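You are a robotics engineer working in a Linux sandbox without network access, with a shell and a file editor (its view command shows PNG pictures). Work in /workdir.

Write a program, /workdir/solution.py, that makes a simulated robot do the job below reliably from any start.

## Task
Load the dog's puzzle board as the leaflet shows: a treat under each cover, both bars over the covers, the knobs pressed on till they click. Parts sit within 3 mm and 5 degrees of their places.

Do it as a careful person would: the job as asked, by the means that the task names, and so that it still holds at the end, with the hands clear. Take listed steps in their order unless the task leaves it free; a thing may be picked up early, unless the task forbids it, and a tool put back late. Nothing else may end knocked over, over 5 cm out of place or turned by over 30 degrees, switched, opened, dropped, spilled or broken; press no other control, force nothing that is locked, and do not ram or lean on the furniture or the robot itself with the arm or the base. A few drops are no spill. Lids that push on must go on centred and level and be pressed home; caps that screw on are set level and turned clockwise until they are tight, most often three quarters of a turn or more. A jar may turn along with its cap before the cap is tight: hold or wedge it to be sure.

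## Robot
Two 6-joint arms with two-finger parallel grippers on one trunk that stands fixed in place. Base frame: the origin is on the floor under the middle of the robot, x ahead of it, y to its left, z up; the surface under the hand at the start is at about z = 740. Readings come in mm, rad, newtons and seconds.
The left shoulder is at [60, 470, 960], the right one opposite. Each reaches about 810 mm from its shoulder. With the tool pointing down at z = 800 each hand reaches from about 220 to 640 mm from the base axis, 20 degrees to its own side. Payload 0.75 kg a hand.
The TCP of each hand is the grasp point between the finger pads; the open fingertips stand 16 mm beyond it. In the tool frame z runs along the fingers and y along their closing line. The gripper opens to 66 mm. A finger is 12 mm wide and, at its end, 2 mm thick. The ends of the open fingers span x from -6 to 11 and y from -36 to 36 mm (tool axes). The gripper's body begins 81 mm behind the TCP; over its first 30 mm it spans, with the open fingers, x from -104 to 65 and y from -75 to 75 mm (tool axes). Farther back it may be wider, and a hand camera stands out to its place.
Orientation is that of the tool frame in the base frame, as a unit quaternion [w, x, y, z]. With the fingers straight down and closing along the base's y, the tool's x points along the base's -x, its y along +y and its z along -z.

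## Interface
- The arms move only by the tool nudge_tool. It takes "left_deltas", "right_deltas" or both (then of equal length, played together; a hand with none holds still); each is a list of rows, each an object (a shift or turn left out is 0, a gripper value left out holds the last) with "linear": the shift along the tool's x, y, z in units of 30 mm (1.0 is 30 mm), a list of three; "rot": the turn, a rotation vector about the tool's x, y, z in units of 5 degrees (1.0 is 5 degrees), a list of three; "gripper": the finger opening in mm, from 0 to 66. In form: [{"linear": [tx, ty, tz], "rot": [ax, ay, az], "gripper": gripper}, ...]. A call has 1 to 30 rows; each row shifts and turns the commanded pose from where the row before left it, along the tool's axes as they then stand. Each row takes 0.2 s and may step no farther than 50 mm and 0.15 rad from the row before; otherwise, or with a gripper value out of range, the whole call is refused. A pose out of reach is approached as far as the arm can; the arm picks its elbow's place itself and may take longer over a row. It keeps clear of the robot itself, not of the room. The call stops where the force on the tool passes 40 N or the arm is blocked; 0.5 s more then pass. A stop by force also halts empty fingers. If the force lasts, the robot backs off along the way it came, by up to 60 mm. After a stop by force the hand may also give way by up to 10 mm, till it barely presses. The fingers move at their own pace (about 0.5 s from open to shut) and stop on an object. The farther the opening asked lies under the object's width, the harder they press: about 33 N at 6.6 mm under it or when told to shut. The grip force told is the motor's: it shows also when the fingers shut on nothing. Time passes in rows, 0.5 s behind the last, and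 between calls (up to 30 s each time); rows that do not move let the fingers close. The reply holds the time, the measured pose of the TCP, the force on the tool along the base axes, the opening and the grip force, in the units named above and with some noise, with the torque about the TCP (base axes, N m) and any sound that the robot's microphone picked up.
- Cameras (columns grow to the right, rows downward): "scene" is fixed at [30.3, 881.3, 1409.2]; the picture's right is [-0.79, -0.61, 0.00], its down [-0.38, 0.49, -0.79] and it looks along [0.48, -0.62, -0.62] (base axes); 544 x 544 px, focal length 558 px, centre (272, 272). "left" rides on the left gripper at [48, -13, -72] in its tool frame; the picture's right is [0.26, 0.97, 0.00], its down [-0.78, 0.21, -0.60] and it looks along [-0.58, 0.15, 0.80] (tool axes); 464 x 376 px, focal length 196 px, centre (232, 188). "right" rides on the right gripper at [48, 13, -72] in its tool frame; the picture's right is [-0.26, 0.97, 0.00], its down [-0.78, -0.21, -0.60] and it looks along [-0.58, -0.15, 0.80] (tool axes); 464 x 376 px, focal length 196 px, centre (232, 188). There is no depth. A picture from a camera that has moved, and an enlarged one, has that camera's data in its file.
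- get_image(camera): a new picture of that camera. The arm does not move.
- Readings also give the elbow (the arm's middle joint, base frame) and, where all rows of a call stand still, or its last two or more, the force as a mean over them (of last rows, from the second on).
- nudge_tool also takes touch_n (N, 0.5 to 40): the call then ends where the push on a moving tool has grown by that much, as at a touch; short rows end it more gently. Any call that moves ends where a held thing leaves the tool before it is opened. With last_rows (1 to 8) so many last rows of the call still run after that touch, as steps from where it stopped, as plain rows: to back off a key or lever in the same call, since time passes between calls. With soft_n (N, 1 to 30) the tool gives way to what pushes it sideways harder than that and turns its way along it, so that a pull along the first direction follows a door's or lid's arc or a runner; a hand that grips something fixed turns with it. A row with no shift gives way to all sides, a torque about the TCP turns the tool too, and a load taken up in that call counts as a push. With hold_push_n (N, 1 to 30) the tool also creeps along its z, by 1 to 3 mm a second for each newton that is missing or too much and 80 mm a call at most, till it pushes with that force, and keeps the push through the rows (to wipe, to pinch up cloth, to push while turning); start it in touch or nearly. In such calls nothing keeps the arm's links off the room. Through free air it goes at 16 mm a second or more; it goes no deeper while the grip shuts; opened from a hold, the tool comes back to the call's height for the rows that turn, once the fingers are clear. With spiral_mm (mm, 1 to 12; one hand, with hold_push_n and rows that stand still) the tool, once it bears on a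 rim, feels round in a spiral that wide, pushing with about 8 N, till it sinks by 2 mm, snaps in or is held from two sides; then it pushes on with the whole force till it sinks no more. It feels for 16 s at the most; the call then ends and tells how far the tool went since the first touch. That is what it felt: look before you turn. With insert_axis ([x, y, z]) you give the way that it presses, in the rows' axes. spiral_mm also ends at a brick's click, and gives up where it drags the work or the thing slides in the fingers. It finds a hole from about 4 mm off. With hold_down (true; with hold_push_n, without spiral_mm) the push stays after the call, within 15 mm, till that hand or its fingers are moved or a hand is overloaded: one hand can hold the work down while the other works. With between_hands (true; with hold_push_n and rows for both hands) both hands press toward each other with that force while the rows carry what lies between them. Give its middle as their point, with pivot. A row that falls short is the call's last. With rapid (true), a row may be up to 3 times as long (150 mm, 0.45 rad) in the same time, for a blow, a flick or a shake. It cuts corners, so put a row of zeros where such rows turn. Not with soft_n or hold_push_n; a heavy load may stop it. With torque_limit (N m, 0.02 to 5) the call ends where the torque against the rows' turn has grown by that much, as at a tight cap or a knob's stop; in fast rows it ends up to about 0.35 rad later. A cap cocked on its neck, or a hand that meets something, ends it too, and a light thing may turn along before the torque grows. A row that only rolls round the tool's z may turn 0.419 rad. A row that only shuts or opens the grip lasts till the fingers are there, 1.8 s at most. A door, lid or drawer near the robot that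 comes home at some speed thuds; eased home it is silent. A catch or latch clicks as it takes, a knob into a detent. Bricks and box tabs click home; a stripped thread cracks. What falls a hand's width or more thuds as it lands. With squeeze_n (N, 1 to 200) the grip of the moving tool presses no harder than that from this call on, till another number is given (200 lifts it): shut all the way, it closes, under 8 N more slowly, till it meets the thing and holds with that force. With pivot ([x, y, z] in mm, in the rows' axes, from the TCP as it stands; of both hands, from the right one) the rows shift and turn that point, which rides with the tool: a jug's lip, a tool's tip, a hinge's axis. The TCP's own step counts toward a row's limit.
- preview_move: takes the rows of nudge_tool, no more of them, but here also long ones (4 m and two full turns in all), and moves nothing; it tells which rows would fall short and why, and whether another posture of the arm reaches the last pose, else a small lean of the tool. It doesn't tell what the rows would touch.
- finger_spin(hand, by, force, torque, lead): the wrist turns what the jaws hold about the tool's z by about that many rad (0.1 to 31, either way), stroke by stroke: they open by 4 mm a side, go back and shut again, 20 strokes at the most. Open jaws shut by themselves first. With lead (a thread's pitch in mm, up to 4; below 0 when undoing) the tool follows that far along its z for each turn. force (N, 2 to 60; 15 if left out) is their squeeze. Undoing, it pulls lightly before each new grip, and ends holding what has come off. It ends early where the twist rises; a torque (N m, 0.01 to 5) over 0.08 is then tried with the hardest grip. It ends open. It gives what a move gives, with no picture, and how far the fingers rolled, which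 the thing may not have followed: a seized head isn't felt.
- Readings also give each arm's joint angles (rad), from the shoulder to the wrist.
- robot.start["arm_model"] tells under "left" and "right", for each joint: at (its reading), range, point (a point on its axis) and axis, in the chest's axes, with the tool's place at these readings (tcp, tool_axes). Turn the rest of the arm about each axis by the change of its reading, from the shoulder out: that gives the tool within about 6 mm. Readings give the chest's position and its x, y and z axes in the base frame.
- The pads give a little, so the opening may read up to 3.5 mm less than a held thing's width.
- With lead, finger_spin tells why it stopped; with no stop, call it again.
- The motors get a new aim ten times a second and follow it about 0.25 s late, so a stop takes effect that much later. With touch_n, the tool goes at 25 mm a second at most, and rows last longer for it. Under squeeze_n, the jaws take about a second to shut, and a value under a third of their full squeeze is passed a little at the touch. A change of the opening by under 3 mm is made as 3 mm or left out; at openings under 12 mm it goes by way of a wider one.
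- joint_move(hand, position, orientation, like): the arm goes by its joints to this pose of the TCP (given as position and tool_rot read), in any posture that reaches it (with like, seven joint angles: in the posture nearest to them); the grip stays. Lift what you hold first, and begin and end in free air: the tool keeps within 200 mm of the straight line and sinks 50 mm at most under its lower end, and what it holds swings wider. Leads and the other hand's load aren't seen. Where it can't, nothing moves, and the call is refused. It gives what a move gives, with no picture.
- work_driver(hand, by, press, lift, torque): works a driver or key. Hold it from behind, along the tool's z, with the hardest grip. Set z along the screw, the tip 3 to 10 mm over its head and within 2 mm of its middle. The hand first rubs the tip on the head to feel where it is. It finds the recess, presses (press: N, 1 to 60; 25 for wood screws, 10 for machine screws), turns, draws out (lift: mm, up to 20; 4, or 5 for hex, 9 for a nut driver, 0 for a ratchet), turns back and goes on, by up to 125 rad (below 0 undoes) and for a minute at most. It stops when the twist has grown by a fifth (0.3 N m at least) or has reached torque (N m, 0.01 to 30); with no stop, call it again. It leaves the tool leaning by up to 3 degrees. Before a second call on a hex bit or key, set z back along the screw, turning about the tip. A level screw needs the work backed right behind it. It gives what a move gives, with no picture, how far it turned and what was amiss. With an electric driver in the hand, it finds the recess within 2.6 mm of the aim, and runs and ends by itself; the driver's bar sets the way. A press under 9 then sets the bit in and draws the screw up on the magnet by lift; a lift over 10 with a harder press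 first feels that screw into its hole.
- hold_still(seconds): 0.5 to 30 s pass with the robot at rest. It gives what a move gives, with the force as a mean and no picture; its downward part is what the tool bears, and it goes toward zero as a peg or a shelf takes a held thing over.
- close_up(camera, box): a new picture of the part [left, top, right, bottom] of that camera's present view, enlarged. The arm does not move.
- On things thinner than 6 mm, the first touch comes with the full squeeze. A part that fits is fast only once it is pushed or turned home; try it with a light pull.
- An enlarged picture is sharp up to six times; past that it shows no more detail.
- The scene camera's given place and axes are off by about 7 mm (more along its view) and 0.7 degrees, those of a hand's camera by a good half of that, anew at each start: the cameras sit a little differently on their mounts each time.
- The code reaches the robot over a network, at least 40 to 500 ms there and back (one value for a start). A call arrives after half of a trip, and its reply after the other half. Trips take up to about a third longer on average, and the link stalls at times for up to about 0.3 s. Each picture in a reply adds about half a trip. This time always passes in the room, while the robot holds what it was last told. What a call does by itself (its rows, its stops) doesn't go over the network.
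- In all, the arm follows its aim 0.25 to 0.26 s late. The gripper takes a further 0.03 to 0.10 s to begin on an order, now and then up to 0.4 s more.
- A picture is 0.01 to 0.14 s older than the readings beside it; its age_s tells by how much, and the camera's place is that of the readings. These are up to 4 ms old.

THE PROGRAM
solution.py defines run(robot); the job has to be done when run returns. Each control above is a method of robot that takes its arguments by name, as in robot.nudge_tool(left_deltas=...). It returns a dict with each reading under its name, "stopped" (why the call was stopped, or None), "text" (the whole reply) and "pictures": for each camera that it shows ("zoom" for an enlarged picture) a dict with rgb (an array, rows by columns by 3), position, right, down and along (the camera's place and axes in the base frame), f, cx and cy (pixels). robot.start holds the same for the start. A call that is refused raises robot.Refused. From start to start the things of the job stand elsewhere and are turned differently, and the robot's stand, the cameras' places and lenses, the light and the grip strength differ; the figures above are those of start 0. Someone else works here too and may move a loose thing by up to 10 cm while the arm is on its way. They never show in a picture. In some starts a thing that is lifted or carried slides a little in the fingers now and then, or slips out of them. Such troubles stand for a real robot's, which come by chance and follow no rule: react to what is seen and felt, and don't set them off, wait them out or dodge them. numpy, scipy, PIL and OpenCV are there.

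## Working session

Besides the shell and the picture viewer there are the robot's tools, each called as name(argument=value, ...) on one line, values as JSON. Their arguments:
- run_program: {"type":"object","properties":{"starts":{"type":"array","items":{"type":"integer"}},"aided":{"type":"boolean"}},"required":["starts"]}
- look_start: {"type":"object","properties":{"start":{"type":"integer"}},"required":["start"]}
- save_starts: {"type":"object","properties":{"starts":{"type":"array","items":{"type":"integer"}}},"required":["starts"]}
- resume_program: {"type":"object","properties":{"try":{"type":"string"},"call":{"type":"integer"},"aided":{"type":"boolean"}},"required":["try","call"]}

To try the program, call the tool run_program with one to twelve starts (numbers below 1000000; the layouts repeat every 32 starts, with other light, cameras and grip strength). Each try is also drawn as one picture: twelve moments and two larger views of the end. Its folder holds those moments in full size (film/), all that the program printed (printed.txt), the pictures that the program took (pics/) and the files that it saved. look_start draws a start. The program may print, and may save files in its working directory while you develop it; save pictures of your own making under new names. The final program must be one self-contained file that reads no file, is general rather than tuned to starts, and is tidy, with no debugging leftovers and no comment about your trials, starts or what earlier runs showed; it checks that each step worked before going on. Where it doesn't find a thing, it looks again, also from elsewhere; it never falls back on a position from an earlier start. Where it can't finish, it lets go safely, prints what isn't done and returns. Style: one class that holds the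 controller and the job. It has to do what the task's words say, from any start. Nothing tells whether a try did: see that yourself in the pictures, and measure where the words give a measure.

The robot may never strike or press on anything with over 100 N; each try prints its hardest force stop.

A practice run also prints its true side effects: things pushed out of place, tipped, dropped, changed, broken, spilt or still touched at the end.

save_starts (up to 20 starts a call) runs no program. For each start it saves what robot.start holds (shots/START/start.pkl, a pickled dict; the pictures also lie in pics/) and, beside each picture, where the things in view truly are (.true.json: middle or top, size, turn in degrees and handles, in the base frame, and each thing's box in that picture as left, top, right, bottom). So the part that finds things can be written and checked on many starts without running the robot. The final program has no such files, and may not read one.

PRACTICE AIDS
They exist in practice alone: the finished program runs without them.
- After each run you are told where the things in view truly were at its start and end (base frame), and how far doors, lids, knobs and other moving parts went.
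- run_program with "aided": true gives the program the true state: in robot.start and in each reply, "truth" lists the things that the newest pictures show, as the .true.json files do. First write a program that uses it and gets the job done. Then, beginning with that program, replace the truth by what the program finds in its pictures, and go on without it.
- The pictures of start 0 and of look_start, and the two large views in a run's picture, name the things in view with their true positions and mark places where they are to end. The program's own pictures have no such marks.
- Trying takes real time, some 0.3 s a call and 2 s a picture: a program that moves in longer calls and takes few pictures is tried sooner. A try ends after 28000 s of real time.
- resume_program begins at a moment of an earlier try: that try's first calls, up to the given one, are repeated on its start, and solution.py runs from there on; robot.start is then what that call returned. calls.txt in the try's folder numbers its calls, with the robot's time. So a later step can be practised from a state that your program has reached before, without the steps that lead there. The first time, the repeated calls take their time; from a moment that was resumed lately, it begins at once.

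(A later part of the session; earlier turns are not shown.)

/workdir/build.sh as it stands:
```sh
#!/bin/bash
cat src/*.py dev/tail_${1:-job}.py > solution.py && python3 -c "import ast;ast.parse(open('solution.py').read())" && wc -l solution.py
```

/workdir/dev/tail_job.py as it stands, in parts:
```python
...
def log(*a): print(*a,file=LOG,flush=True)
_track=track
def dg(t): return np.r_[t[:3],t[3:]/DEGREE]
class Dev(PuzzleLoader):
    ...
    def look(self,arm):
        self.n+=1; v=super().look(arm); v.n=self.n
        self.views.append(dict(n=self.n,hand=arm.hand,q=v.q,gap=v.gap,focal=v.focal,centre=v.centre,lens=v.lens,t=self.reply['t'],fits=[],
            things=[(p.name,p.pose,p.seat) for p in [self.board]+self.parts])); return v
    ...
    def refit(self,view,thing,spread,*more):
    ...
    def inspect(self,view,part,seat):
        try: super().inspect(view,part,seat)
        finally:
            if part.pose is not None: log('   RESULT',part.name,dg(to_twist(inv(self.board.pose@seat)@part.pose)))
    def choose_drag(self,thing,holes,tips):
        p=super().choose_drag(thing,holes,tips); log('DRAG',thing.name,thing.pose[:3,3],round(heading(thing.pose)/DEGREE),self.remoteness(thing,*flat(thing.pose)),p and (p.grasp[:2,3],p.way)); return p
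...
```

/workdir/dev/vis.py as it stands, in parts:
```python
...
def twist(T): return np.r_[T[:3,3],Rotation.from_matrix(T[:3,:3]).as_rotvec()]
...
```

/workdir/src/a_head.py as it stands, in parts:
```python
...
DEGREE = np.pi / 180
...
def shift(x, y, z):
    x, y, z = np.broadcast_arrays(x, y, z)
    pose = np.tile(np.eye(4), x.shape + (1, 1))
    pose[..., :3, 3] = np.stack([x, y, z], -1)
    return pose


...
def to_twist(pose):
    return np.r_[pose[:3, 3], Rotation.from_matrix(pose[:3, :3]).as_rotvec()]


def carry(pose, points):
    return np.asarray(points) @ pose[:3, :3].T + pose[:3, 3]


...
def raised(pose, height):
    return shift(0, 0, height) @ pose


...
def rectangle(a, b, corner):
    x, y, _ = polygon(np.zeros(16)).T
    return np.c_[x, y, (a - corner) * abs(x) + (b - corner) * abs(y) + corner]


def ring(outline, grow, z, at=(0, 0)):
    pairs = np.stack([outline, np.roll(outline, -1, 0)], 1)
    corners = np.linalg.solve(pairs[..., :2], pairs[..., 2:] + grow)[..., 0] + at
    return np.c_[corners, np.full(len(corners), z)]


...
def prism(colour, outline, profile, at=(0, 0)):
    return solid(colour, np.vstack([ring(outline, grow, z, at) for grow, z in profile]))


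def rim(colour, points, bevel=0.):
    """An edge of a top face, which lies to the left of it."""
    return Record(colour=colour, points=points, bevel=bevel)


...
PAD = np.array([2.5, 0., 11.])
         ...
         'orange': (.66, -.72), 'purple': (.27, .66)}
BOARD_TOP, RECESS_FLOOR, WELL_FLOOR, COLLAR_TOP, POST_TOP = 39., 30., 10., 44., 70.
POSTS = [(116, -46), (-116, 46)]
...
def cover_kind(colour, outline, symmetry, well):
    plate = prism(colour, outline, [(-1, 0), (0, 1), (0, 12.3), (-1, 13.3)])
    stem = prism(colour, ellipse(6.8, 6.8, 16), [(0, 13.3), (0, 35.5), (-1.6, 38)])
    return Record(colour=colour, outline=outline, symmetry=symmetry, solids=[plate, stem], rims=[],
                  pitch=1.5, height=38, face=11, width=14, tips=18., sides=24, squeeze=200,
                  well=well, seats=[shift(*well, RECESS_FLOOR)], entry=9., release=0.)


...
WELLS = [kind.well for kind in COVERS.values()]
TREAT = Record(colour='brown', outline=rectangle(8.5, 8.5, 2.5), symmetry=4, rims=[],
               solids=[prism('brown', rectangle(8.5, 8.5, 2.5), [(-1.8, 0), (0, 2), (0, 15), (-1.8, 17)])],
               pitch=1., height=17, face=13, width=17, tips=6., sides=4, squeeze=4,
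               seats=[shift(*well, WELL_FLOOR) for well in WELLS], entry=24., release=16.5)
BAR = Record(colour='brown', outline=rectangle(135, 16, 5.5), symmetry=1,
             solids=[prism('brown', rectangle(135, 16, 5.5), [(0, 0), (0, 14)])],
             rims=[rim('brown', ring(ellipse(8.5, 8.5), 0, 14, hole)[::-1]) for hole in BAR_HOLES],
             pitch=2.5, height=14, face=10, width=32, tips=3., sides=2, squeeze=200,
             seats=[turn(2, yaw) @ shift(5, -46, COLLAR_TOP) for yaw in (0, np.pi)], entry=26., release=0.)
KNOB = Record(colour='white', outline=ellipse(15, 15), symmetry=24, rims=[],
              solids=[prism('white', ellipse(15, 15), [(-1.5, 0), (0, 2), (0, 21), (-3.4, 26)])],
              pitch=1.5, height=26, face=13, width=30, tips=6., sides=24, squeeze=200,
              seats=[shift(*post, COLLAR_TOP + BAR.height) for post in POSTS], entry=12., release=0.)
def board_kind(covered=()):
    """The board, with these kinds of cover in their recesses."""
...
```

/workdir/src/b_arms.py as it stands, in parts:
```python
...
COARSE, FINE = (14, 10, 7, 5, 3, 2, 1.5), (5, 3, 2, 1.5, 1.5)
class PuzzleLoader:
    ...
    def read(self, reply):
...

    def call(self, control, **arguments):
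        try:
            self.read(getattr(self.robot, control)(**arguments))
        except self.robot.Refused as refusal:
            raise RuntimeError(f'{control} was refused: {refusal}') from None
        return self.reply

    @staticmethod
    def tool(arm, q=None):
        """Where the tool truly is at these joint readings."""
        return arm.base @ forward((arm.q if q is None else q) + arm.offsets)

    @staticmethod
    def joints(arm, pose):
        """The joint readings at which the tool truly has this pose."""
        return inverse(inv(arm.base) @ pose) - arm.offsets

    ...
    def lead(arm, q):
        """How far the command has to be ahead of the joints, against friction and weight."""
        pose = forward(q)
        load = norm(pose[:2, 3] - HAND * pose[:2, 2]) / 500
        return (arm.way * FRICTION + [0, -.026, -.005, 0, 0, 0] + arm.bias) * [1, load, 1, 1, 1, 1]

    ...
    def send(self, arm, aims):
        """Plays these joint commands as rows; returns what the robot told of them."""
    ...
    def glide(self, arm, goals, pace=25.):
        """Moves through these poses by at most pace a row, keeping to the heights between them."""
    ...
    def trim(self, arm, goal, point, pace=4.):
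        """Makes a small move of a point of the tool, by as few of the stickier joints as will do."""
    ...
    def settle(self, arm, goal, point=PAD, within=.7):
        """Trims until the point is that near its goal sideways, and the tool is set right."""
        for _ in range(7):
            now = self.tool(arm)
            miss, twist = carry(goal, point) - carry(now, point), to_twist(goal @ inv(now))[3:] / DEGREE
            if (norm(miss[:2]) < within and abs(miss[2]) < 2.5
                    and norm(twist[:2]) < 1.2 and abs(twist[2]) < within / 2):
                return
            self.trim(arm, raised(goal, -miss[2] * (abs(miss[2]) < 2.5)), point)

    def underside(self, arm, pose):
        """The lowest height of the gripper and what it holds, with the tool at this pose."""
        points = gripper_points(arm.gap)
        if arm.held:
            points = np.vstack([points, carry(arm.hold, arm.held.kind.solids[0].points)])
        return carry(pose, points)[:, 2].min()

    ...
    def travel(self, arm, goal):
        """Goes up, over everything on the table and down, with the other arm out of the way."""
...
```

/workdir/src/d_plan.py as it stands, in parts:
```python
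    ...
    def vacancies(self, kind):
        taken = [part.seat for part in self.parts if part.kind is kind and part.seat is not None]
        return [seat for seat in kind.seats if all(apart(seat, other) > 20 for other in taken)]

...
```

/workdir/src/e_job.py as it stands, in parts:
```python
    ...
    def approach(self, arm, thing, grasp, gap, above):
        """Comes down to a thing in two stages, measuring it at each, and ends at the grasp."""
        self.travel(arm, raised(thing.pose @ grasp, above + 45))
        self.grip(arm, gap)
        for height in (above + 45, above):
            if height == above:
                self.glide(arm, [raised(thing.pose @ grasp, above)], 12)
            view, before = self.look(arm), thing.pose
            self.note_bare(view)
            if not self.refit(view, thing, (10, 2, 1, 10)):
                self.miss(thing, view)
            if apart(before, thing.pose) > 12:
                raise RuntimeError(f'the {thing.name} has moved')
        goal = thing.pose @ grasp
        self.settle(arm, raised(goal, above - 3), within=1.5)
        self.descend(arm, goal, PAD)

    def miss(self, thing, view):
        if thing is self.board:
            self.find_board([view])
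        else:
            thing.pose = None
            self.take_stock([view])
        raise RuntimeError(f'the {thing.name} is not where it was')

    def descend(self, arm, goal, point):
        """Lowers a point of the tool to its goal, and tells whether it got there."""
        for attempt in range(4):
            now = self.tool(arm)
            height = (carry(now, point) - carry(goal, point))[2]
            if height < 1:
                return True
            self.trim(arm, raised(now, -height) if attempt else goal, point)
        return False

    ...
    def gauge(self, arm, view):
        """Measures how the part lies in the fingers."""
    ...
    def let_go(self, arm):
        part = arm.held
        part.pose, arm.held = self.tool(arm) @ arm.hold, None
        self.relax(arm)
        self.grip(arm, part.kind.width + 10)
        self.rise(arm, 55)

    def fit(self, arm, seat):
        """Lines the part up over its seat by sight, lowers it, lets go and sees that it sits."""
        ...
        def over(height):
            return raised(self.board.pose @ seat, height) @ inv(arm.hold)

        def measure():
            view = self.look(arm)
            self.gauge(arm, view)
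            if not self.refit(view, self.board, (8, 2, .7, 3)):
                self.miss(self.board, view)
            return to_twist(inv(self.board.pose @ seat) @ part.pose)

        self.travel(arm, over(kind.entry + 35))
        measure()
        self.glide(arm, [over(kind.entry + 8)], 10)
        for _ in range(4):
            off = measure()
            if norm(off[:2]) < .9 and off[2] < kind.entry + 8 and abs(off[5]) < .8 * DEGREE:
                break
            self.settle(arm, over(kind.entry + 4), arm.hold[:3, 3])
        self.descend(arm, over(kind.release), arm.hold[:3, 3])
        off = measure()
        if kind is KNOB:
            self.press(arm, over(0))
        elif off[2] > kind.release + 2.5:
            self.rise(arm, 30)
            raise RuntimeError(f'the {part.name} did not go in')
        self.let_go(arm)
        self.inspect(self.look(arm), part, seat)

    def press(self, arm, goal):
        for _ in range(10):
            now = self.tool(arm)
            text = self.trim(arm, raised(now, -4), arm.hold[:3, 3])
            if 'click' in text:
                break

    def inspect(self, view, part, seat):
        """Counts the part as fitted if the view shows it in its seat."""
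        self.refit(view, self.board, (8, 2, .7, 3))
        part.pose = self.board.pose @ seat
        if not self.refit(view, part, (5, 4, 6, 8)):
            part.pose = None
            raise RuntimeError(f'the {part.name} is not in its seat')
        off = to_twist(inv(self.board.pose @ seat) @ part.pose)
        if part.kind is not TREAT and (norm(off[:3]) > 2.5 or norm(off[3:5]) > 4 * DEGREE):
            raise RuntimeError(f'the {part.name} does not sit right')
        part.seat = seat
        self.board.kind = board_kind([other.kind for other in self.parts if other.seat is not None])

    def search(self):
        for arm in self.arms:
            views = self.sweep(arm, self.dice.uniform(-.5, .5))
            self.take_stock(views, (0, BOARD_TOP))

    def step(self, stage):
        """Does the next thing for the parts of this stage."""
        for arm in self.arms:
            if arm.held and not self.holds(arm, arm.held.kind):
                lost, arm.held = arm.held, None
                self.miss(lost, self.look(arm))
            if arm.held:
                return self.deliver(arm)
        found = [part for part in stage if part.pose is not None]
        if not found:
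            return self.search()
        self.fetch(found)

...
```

View /workdir/runs/014_start4/film.png

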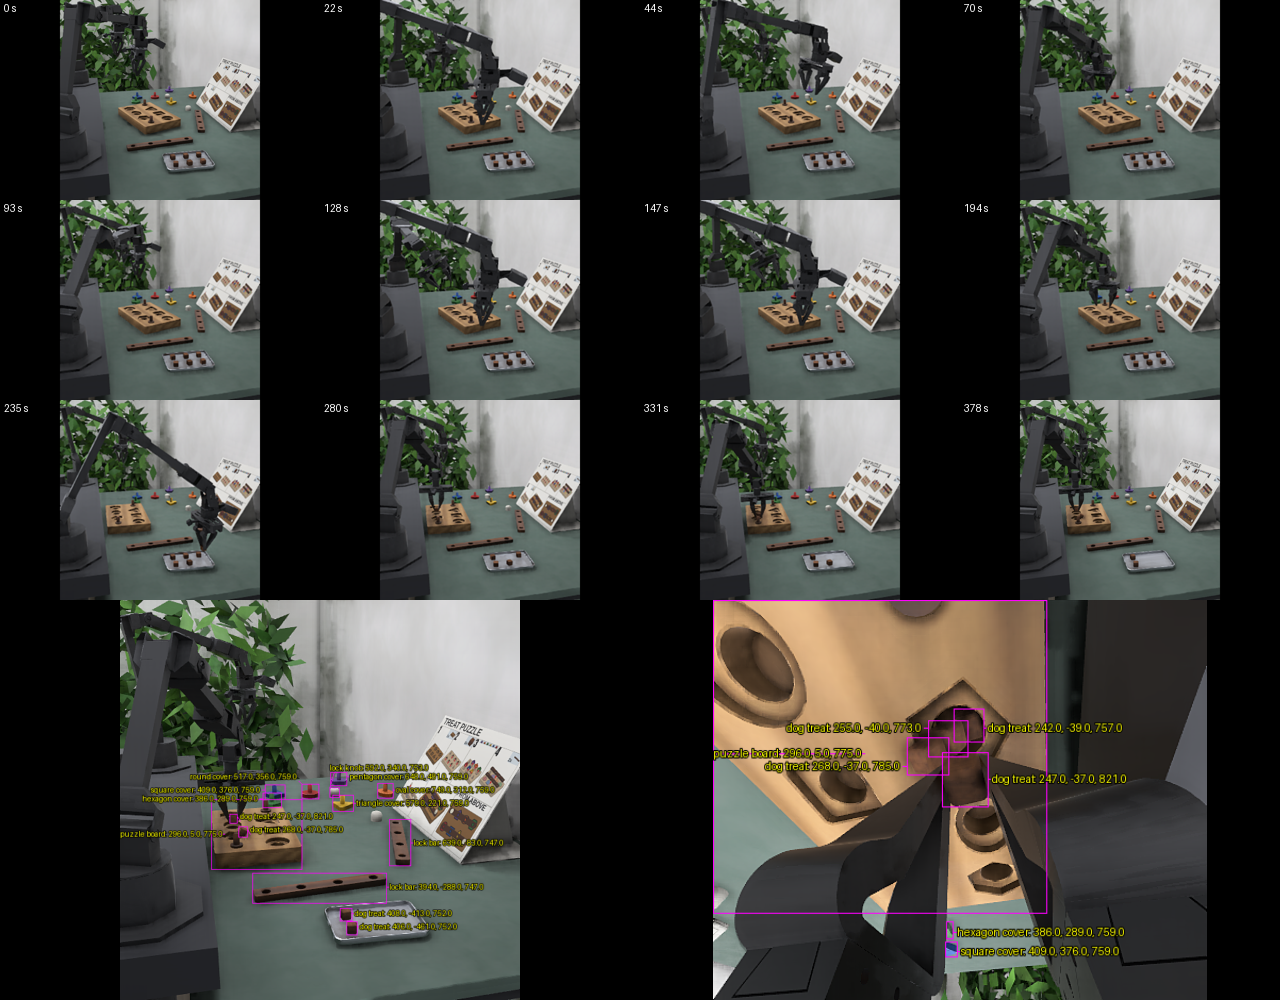

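```bash
cd /workdir && python3 - <<'E'
s=open('src/a_head.py').read()
a=s.index("TREAT = Record(");b=s.index("BAR = Record(")
s=s[:a]+'''TREAT = Record(colour='brown', outline=rectangle(8.4, 8.4, 3.4), symmetry=4, rims=[],
               solids=[prism('brown', rectangle(8.4, 8.4, 3.4), [(-2.7, 0), (0, 3), (0, 14), (-2.7, 17)])],
               pitch=1., height=17, face=13, width=17, tips=8.5, sides=4, squeeze=4, spare=4.5,
               seats=[shift(*well, WELL_FLOOR) for well in WELLS], entry=22., release=5.)
TREAT_TOP = Record(outline=TREAT.outline, solids=[], rims=[rim('brown', ring(TREAT.outline, 0, 15))], pitch=1.)
'''+s[b:]
s=s.replace("= 39., 30., 10., 44., 70.","= 39., 30., 8., 44., 70.")
s=s.replace("sides=24, squeeze=200,","sides=24, squeeze=200, spare=14,").replace("sides=2, squeeze=200,","sides=2, squeeze=200, spare=14,")
open('src/a_head.py','w').write(s)

s=open('src/b_arms.py').read()
s=s.replace("and norm(twist[:2]) < 1.2 and abs(twist[2]) < within / 2):","and norm(twist[:2]) < 1.3 and abs(twist[2]) < .7 * within):")
s=s.replace("    def underside(",'''    def descend(self, arm, goal, point, guided=0.):
        """Lowers a point of the tool to its goal; gives up where it is held up.

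        Over the last guided mm, the part is left to find its own way sideways.
        """
        lag = 0.
        while lag < 6:
            now = self.tool(arm)
            height = (carry(now, point) - carry(goal, point))[2]
            if height < 1.25:
                return True
            step = height / np.ceil(height / 11)
            self.trim(arm, raised(goal, height - step) if height > guided else raised(now, -step), point)
            lag += step - (carry(now, point) - carry(self.tool(arm), point))[2]
        return False

    def relax(self, arm):
        """Takes all push out of the command, so that the tool stays put when it lets go."""
        arm.way = np.zeros(6)
        self.send(arm, [arm.q + self.lead(arm, arm.q)])

    def rise(self, arm, height):
        self.glide(arm, [raised(self.tool(arm), height)], 8)

    def underside(''')
open('src/b_arms.py','w').write(s)

s=open('src/e_job.py').read()
a=s.index("    def descend(");b=s.index("    @staticmethod\n    def holds")
s=s[:a]+s[b:]
s=s.replace('''        self.settle(arm, raised(goal, above - 3), within=1.5)
        self.descend(arm, goal, PAD)
''','''        self.settle(arm, raised(goal, above - 3), within=3)
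        if not self.descend(arm, goal, PAD):
            self.rise(arm, 40)
            raise RuntimeError(f'the fingers were held up at the {thing.name}')
''')
s=s.replace("part.kind.width + 10)","part.kind.width + part.kind.spare)")
a=s.index("        def measure():");b=s.index("    def press(")
s=s[:a]+'''        def measure():
            view = self.look(arm)
            self.gauge(arm, view)
            if not self.refit(view, self.board, (8, 2, .7, 3)):
                self.miss(self.board, view)
            return view, to_twist(inv(self.board.pose @ seat) @ part.pose)

        self.travel(arm, over(kind.entry + 35))
        view, off = measure()
        if kind is TREAT and self.notice_treats(view):
            return
        self.glide(arm, [over(kind.entry + 8)], 10)
        for _ in range(4):
            view, off = measure()
            if norm(off[:2]) < 1.1 and off[2] < kind.entry + 9 and abs(off[5]) < DEGREE:
                break
            self.settle(arm, over(kind.entry + 4), arm.hold[:3, 3], 1)
        self.descend(arm, over(kind.release), arm.hold[:3, 3], 0 if kind is TREAT else kind.entry)
        view, off = measure()
        if kind is KNOB:
            self.press(arm, over(0))
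        elif off[2] > kind.release + 3:
            self.rise(arm, 30)
            raise RuntimeError(f'the {part.name} did not go in')
        if kind is TREAT:
            self.settle(arm, over(off[2]), arm.hold[:3, 3], 1.2)
        self.let_go(arm)
        self.inspect(self.look(arm), part, seat)

'''+s[b:]
a=s.index("    def inspect(");b=s.index("    def search(")
s=s[:a]+'''    def inspect(self, view, part, seat):
        """Counts the part as fitted if the view shows it in its seat."""
        self.refit(view, self.board, (8, 2, .7, 3))
        if part.kind is TREAT:
            part.pose = None
            if not self.notice_treats(view):
                raise RuntimeError('the treat is not to be seen in its well')
            return
        part.pose = self.board.pose @ seat
        if not self.refit(view, part, (5, 4, 6, 8)):
            self.miss(part, view)
        off = to_twist(inv(self.board.pose @ seat) @ part.pose)
        if norm(off[:3]) > 2.5 or norm(off[3:5]) > 4 * DEGREE:
            raise RuntimeError(f'the {part.name} does not sit right')
        part.seat = seat
        self.board.kind = board_kind([other.kind for other in self.parts if other.seat is not None])

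    def notice_treats(self, view):
        """Counts the treats that the view shows in wells taken for empty; tells whether there were any."""
        held = [arm.held for arm in self.arms if arm.held]
        loose = [part for part in self.parts if part.kind is TREAT and part.seat is None
                 and not any(part is other for other in held)]
        fits = [(seat, track([view], TREAT_TOP, self.board.pose @ seat, (4, 2, 1, 20), COARSE[2:], held))
                for seat in self.vacancies(TREAT) if norm((self.board.pose @ seat - view.pose)[:3, 3]) < 220]
        filled = [seat for seat, fit in fits if fit.score > .8 and fit.share > .55]
        for seat, part in zip(filled, sorted(loose, key=lambda part: part.pose is not None)):
            part.seat, part.pose = seat, self.board.pose @ seat
        return bool(filled and loose)

'''+s[b:]
open('src/e_job.py','w').write(s)

s=open('dev/tail_job.py').read()
s=s.replace("    def choose_drag(",'''    def notice_treats(self,view):
        global track
        def spy(*a,**k):
            f=_track(*a,**k)
            if f.score>.5: log(f'   [{view.n}] WELL',(inv(self.board.pose)@a[2])[:2,3],f'score {f.score:.2f} share {f.share:.2f}',dg(to_twist(inv(a[2])@f.pose)))
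            return f
        track=spy
        try: return super().notice_treats(view)
        finally: track=_track
    def choose_drag(''')
s=s.replace("if part.pose is not None: log('   RESULT'","if part.pose is not None and part.kind is not TREAT: log('   RESULT'")
open('dev/tail_job.py','w').write(s)
E
./build.sh
```

```text
1289 solution.py
```

run_program(starts=[10,4])

```text
start 10: the program ran to its end; ended at 1655 s after 955 calls; force stops 0; side effects: pz triangle is still touched; picture: runs/015_start10/film.png
truly, at the start (base frame, mm): puzzle board middle [464.0, 16.0, 775.0], turned -161.0 degrees; dog treat middle [503.0, -365.0, 752.0], turned -101.0 degrees; dog treat middle [488.0, -410.0, 752.0], turned -120.0 degrees; dog treat middle [549.0, -379.0, 752.0], turned -104.0 degrees; dog treat middle [534.0, -425.0, 752.0], turned -93.0 degrees; dog treat middle [594.0, -394.0, 752.0], turned -113.0 degrees; dog treat middle [579.0, -440.0, 752.0], turned -98.0 degrees; round cover middle [561.0, 410.0, 759.0], turned -150.0 degrees; square cover middle [601.0, 538.0, 759.0], turned 162.0 degrees; triangle cover middle [597.0, 276.0, 759.0], turned 145.0 degrees; hexagon cover middle [474.0, 220.0, 759.0], turned 18.0 degrees; oval cover middle [702.0, 499.0, 759.0], turned -25.0 degrees; pentagon cover middle [360.0, 374.0, 759.0], turned -127.0 degrees; lock bar middle [562.0, -183.0, 747.0], turned 6.0 degrees; lock bar middle [322.0, -319.0, 747.0], turned -86.0 degrees; lock knob middle [654.0, 409.0, 753.0], turned 19.0 degrees
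truly, at the end (base frame, mm): puzzle board middle [349.0, 21.0, 775.0], turned 178.0 degrees; dog treat middle [381.0, 65.0, 757.0], turned -93.0 degrees; dog treat middle [319.0, -22.0, 757.0], turned -2.0 degrees; dog treat middle [303.0, 68.0, 757.0], turned -2.0 degrees; round cover middle [457.0, 64.0, 789.0], turned 171.0 degrees; square cover middle [539.0, 498.0, 759.0], turned 163.0 degrees; triangle cover middle [302.0, 71.0, 828.0], turned 58.0 degrees; hexagon cover middle [242.0, -20.0, 789.0], turned -2.0 degrees; oval cover middle [702.0, 499.0, 759.0], turned -25.0 degrees; pentagon cover middle [360.0, 374.0, 759.0], turned -127.0 degrees; lock bar middle [562.0, -183.0, 747.0], turned 6.0 degrees; lock bar middle [322.0, -319.0, 747.0], turned -86.0 degrees; lock knob middle [654.0, 409.0, 753.0], turned 19.0 degrees; lock knob middle [453.0, 388.0, 753.0], turned 94.0 degrees; treat tray middle [541.0, -402.0, 746.0], turned -108.0 degrees; leaflet middle [763.0, 108.0, 873.0], turned -91.0 degrees
the square cover is not where it was
the round cover is not to be seen in the fingers
the round cover does not sit right
the triangle cover did not go in
cpu 53 t 1655.2 fitted 7

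start 4: the program ran to its end; ended at 753 s after 434 calls; force stops 0; side effects: pz oval is still touched; picture: runs/015_start4/film.png
truly, at the start (base frame, mm): puzzle board middle [398.0, -10.0, 775.0], turned 107.0 degrees; dog treat middle [408.0, -413.0, 752.0], turned -86.0 degrees; dog treat middle [406.0, -461.0, 752.0], turned -105.0 degrees; dog treat middle [456.0, -416.0, 752.0], turned -89.0 degrees; dog treat middle [454.0, -464.0, 752.0], turned -78.0 degrees; dog treat middle [504.0, -418.0, 752.0], turned -98.0 degrees; dog treat middle [501.0, -466.0, 752.0], turned -83.0 degrees; round cover middle [517.0, 356.0, 759.0], turned 164.0 degrees; square cover middle [409.0, 376.0, 759.0], turned -67.0 degrees; triangle cover middle [579.0, 221.0, 759.0], turned 39.0 degrees; hexagon cover middle [386.0, 289.0, 759.0], turned -154.0 degrees; oval cover middle [749.0, 312.0, 759.0], turned 103.0 degrees; pentagon cover middle [648.0, 481.0, 759.0], turned -82.0 degrees; lock bar middle [639.0, -83.0, 747.0], turned -108.0 degrees; lock bar middle [394.0, -288.0, 747.0], turned -177.0 degrees; lock knob middle [592.0, 340.0, 753.0], turned -90.0 degrees
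truly, at the end (base frame, mm): puzzle board middle [295.0, 7.0, 775.0], turned 89.0 degrees; round cover middle [340.0, -100.0, 789.0], turned 69.0 degrees; square cover middle [340.0, -23.0, 789.0], turned 179.0 degrees; triangle cover middle [345.0, 57.0, 789.0], turned -31.0 degrees; hexagon cover middle [250.0, 113.0, 789.0], turned 149.0 degrees; oval cover middle [251.0, 37.0, 802.0], turned 94.0 degrees; pentagon cover middle [251.0, -41.0, 789.0], turned -127.0 degrees; lock bar middle [639.0, -83.0, 747.0], turned -108.0 degrees; lock bar middle [394.0, -288.0, 747.0], turned -177.0 degrees; lock knob middle [642.0, 89.0, 753.0], turned 6.0 degrees; treat tray middle [455.0, -440.0, 746.0], turned -93.0 degrees
the triangle cover did not go in
the oval cover does not sit right
the oval cover is not to be seen in the fingers
the oval cover is not to be seen in the fingers
cpu 48 t 752.6 fitted 11
```

```bash
cd /workdir; grep -E "WELL|SETBACK|RESULT|FIT|APPROACH|TEXT" runs/015_start4/log.txt | cut -c1-170; echo; grep -E "WELL|SETBACK|RESULT|FIT|APPROACH|TEXT" runs/015_start10/log.txt | cut -c1-170 | head -70
```

```text
[63] APPROACH board right at [398.5  -9.1 741.6] 107 lean 0 gap 0 t 158.5
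[80] APPROACH treat right at [ 496.0 -467.9  745.5] 6 lean 0 gap 39 t 221.2
[91] FIT treat right [-46.0  46.0   8.0] lean 0
   [93] WELL [30.0 46.0] score 0.90 share 0.44 [ -4.1   4.0  -0.9  -0.0  -0.0 -10.0]
   [104] WELL [-46.0  46.0] score 1.00 share 1.00 [ 1.4 -1.9 -0.0  0.0  0.1 -0.4]
   [104] WELL [30.0 46.0] score 0.79 share 0.53 [-4.8  1.5 -0.8  0.1 -0.2 17.5]
[104] APPROACH treat right at [ 499.2 -420.3  745.4] -9 lean 0 gap 39 t 259.8
[115] FIT treat right [-30.0 -46.0   8.0] lean 1
   [117] WELL [-30.0 -46.0] score 0.53 share 0.53 [-3.3  0.0  0.2  0.0 -0.1 -9.2]
   [128] WELL [-106.0  -46.0] score 0.68 share 0.27 [ 4.9 -1.2 -0.1  0.0  0.1  2.0]
   [128] WELL [-30.0 -46.0] score 1.00 share 1.00 [ 0.5  0.8 -0.1 -0.0  0.1 -0.1]
[128] APPROACH treat right at [ 452.7 -413.8  745.7] 5 lean 0 gap 39 t 296.0
[139] FIT treat right [-106.0  -46.0    8.0] lean 0
   [152] WELL [-106.0  -46.0] score 1.00 share 1.00 [ 1.1  0.8 -0.2 -0.0  0.1 -0.7]
[152] APPROACH treat right at [ 448.6 -464.9  745.4] 12 lean 0 gap 39 t 332.2
[163] FIT treat right [30.0 46.0  8.0] lean 0
   [165] WELL [30.0 46.0] score 0.55 share 0.55 [-4.2  0.8  0.9 -0.0 -0.2 -9.3]
   [179] WELL [30.0 46.0] score 0.97 share 0.97 [ 3.7 -0.5  0.3 -0.0  0.2  0.2]
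[179] APPROACH treat right at [ 403.9 -414.1  745.4] 4 lean 10 gap 39 t 372.2
[190] FIT treat right [ 46.0 -46.0   8.0] lean 10
   [192] WELL [ 46.0 -46.0] score 0.55 share 0.55 [-2.2 -0.0 -0.1  0.1 -0.1 -2.3]
   [205] WELL [ 46.0 -46.0] score 0.98 share 0.98 [ 2.7 -0.5  0.4  0.0  0.1 -1.6]
[205] APPROACH treat right at [ 401.0 -461.9  745.5] -16 lean 15 gap 39 t 412.3
[216] FIT treat right [106.0  46.0   8.0] lean 15
   [232] WELL [106.0  46.0] score 1.00 share 1.00 [ 2.4  0.5  0.9 -0.1  0.1  0.8]
[232] APPROACH hexagon cover left at [385.9 289.4 740.3] 26 lean 0 gap 36 t 453.2
[245] FIT hexagon cover left [106.0  46.0  30.0] lean 1
   RESULT hexagon cover [ 0.4  0.2  0.4  3.3 -1.4  0.1]
[256] APPROACH triangle cover left at [584.6 216.7 740.8] 39 lean 10 gap 36 t 491.7
[267] FIT triangle cover left [ 46.0 -46.0  30.0] lean 10
[282] SETBACK the triangle cover did not go in
[282] FIT triangle cover left [ 46.0 -46.0  30.0] lean 10
   RESULT triangle cover [ 0.1 -0.0  0.4 -0.9  0.5 -0.7]
[293] APPROACH square cover left at [408.5 376.6 740.7] 23 lean 5 gap 36 t 539.5
[306] FIT square cover left [-30.0 -46.0  30.0] lean 5
   RESULT square cover [-2.4  0.6 -0.1  1.5 -2.0 -0.3]
[317] APPROACH pentagon cover left at [646.4 481.7 740.7] -11 lean 10 gap 36 t 577.2
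[331] FIT pentagon cover left [-46.0  46.0  30.0] lean 9
   RESULT pentagon cover [-0.3 -0.6  1.2 -3.2 -1.1 -1.6]
[345] APPROACH round cover left at [518.7 356.1 739.9] 4 lean 20 gap 36 t 619.5
[357] FIT round cover left [-106.0  -46.0   30.0] lean 20
   RESULT round cover [ 0.7  1.3 -1.4 -1.3 -0.5 -0.4]
[369] APPROACH oval cover left at [748.3 311.3 740.1] -72 lean 40 gap 36 t 656.0
[388] APPROACH oval cover left at [502.7 480.9 740.1] 14 lean 0 gap 36 t 690.3
[399] FIT oval cover left [30.0 46.0 30.0] lean 1
   RESULT oval cover [-1.9 -0.7  3.7 -2.2  1.3 -1.3]
[414] SETBACK the oval cover does not sit right
[414] APPROACH oval cover left at [249.2  39.6 774.5] -92 lean 0 gap 36 t 727.7
[426] FIT oval cover left [30.0 46.0 30.0] lean 0
[430] SETBACK the oval cover is not to be seen in the fingers
[430] FIT oval cover left [30.0 46.0 30.0] lean 0
[434] SETBACK the oval cover is not to be seen in the fingers

[63] APPROACH board right at [466.9  16.9 741.7] -162 lean 0 gap 0 t 161.2
[80] APPROACH treat right at [ 583.4 -438.2  745.3] -7 lean 0 gap 39 t 223.6
[92] FIT treat right [106.0  46.0   8.0] lean 0
   [94] WELL [106.0  46.0] score 0.52 share 0.52 [ 1.1  1.9 -0.5  0.0  0.0 -2.1]
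   [105] WELL [106.0  46.0] score 0.95 share 0.95 [ 0.4 -1.2  1.2 -0.0  0.1 -1.5]
[105] APPROACH treat right at [ 533.2 -422.2  745.8] 16 lean 0 gap 39 t 267.0
[117] FIT treat right [30.0 46.0  8.0] lean 0
   [129] WELL [30.0 46.0] score 0.92 share 0.92 [-0.7 -2.0  0.9 -0.0  0.0  1.5]
[129] APPROACH treat right at [ 554.8 -379.1  745.1] -17 lean 5 gap 39 t 307.0
[140] FIT treat right [-46.0  46.0   8.0] lean 5
   [152] WELL [-46.0  46.0] score 0.97 share 0.97 [ 1.2 -1.0  1.0  0.0  0.0  2.1]
[152] APPROACH treat right at [ 600.7 -394.1  745.2] 59 lean 10 gap 39 t 345.4
[163] FIT treat right [ 46.0 -46.0   8.0] lean 10
   [165] WELL [ 46.0 -46.0] score 0.53 share 0.53 [ 1.2  2.4 -0.4 -0.0 -0.0 32.1]
   [184] WELL [ 46.0 -46.0] score 1.00 share 1.00 [ 1.7  0.5  1.1 -0.1 -0.0 -0.6]
[184] APPROACH treat right at [ 509.1 -364.2  745.1] -16 lean 20 gap 39 t 393.4
[195] FIT treat right [-30.0 -46.0   8.0] lean 20
   [209] WELL [-30.0 -46.0] score 0.92 share 0.92 [-0.1 -0.3  0.5  0.1  0.0 -3.5]
[209] APPROACH treat right at [ 494.3 -410.0  745.1] -30 lean 0 gap 39 t 435.1
[227] APPROACH treat right at [ 440.6 -294.0  741.3] -62 lean 0 gap 39 t 467.5
[245] APPROACH treat right at [ 435.8 -284.1  740.7] 19 lean 0 gap 39 t 498.0
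[265] APPROACH treat right at [ 432.9 -291.6  741.6] -15 lean 0 gap 39 t 531.4
[284] APPROACH treat right at [ 432.9 -297.0  740.2] 22 lean 0 gap 39 t 561.1
[303] APPROACH treat right at [ 444.8 -288.7  741.4] -41 lean 0 gap 39 t 591.0
[321] APPROACH treat right at [ 417.0 -284.6  741.1] -21 lean 0 gap 39 t 622.3
[339] APPROACH treat right at [ 435.7 -291.7  739.1] 101 lean 0 gap 39 t 656.9
[357] APPROACH treat right at [ 444.8 -286.7  740.8] 169 lean 0 gap 39 t 688.5
[374] APPROACH treat right at [ 427.4 -294.7  741.3] 123 lean 0 gap 39 t 716.2
[393] APPROACH treat right at [ 407.7 -302.5  740.6] 96 lean 0 gap 39 t 746.0
[412] APPROACH treat right at [ 429.1 -300.0  739.5] 158 lean 0 gap 39 t 776.5
[431] APPROACH treat right at [ 436.8 -295.2  741.8] -122 lean 0 gap 39 t 809.8
[450] APPROACH treat right at [ 419.9 -290.6  740.6] -65 lean 0 gap 39 t 842.9
[469] APPROACH treat right at [ 443.3 -298.1  740.0] -68 lean 0 gap 39 t 871.6
[488] APPROACH treat right at [ 463.3 -280.9  741.3] -52 lean 0 gap 39 t 899.9
[507] APPROACH treat right at [ 422.1 -291.0  741.0] -49 lean 0 gap 39 t 928.0
[527] APPROACH treat right at [ 418.2 -279.6  740.2] -130 lean 0 gap 39 t 960.7
[546] APPROACH treat right at [ 431.7 -291.5  739.7] -61 lean 0 gap 39 t 994.4
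[563] APPROACH treat right at [ 422.6 -292.6  741.0] -59 lean 0 gap 39 t 1023.3
[581] APPROACH treat right at [ 444.6 -284.7  740.9] -55 lean 0 gap 39 t 1050.5
[599] APPROACH treat right at [ 442.7 -304.1  741.5] -35 lean 0 gap 39 t 1078.0
[618] APPROACH treat right at [ 445.9 -275.1  741.2] -13 lean 0 gap 39 t 1109.3
[636] APPROACH treat right at [ 411.1 -270.9  741.4] -67 lean 0 gap 39 t 1141.0
[655] APPROACH treat right at [ 436.5 -294.2  740.3] -19 lean 0 gap 39 t 1171.1
[673] APPROACH treat right at [ 426.5 -297.2  740.4] -3 lean 0 gap 39 t 1198.8
[693] APPROACH treat right at [ 447.3 -293.2  739.0] 23 lean 0 gap 39 t 1232.5
[711] APPROACH treat right at [ 424.8 -288.9  741.3] 94 lean 0 gap 39 t 1261.7
[729] APPROACH treat right at [ 430.8 -290.6  740.6] 149 lean 0 gap 39 t 1293.7
[747] APPROACH treat right at [ 429.5 -308.0  740.6] -166 lean 0 gap 39 t 1325.8
[766] APPROACH treat right at [ 438.0 -310.7  741.3] -157 lean 0 gap 39 t 1354.0
[785] APPROACH treat right at [ 425.9 -291.3  740.3] 159 lean 0 gap 39 t 1384.1
[803] APPROACH treat right at [ 450.4 -282.9  740.6] -101 lean 0 gap 39 t 1414.4
[822] APPROACH treat right at [ 414.8 -284.6  740.7] -27 lean 0 gap 39 t 1448.5
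[840] APPROACH treat left at [ 317.1 -125.5  742.1] -11 lean 25 gap 39 t 1477.2
[852] FIT treat left [-106.0  -46.0    8.0] lean 24
   [871] WELL [-106.0  -46.0] score 0.98 share 0.98 [-5.2  0.1  0.9 -0.1 -0.2  1.2]
[871] APPROACH hexagon cover left at [478.4 219.7 740.9] 18 lean 0 gap 36 t 1529.2
[882] FIT hexagon cover left [106.0  46.0  30.0] lean 1
   RESULT hexagon cover [ 0.6  1.5  1.1  2.2 -1.9 -0.2]
[893] APPROACH square cover left at [606.7 538.3 741.8] 72 lean 0 gap 36 t 1562.7
[899] SETBACK the square cover is not where it was
[899] APPROACH round cover left at [567.3 410.0 741.4] 5 lean 10 gap 36 t 1574.9
[911] FIT round cover left [-106.0  -46.0   30.0] lean 10
[923] SETBACK the round cover is not to be seen in the fingers
[923] FIT round cover left [-106.0  -46.0   30.0] lean 10
   RESULT round cover [ 0.3 -0.0  0.6 -4.1  9.1 -0.1]
[936] SETBACK the round cover does not sit right
[936] APPROACH triangle cover left at [605.7 280.7 740.7] 25 lean 5 gap 36 t 1624.6
[947] FIT triangle cover left [ 46.0 -46.0  30.0] lean 4
[955] SETBACK the triangle cover did not go in
```

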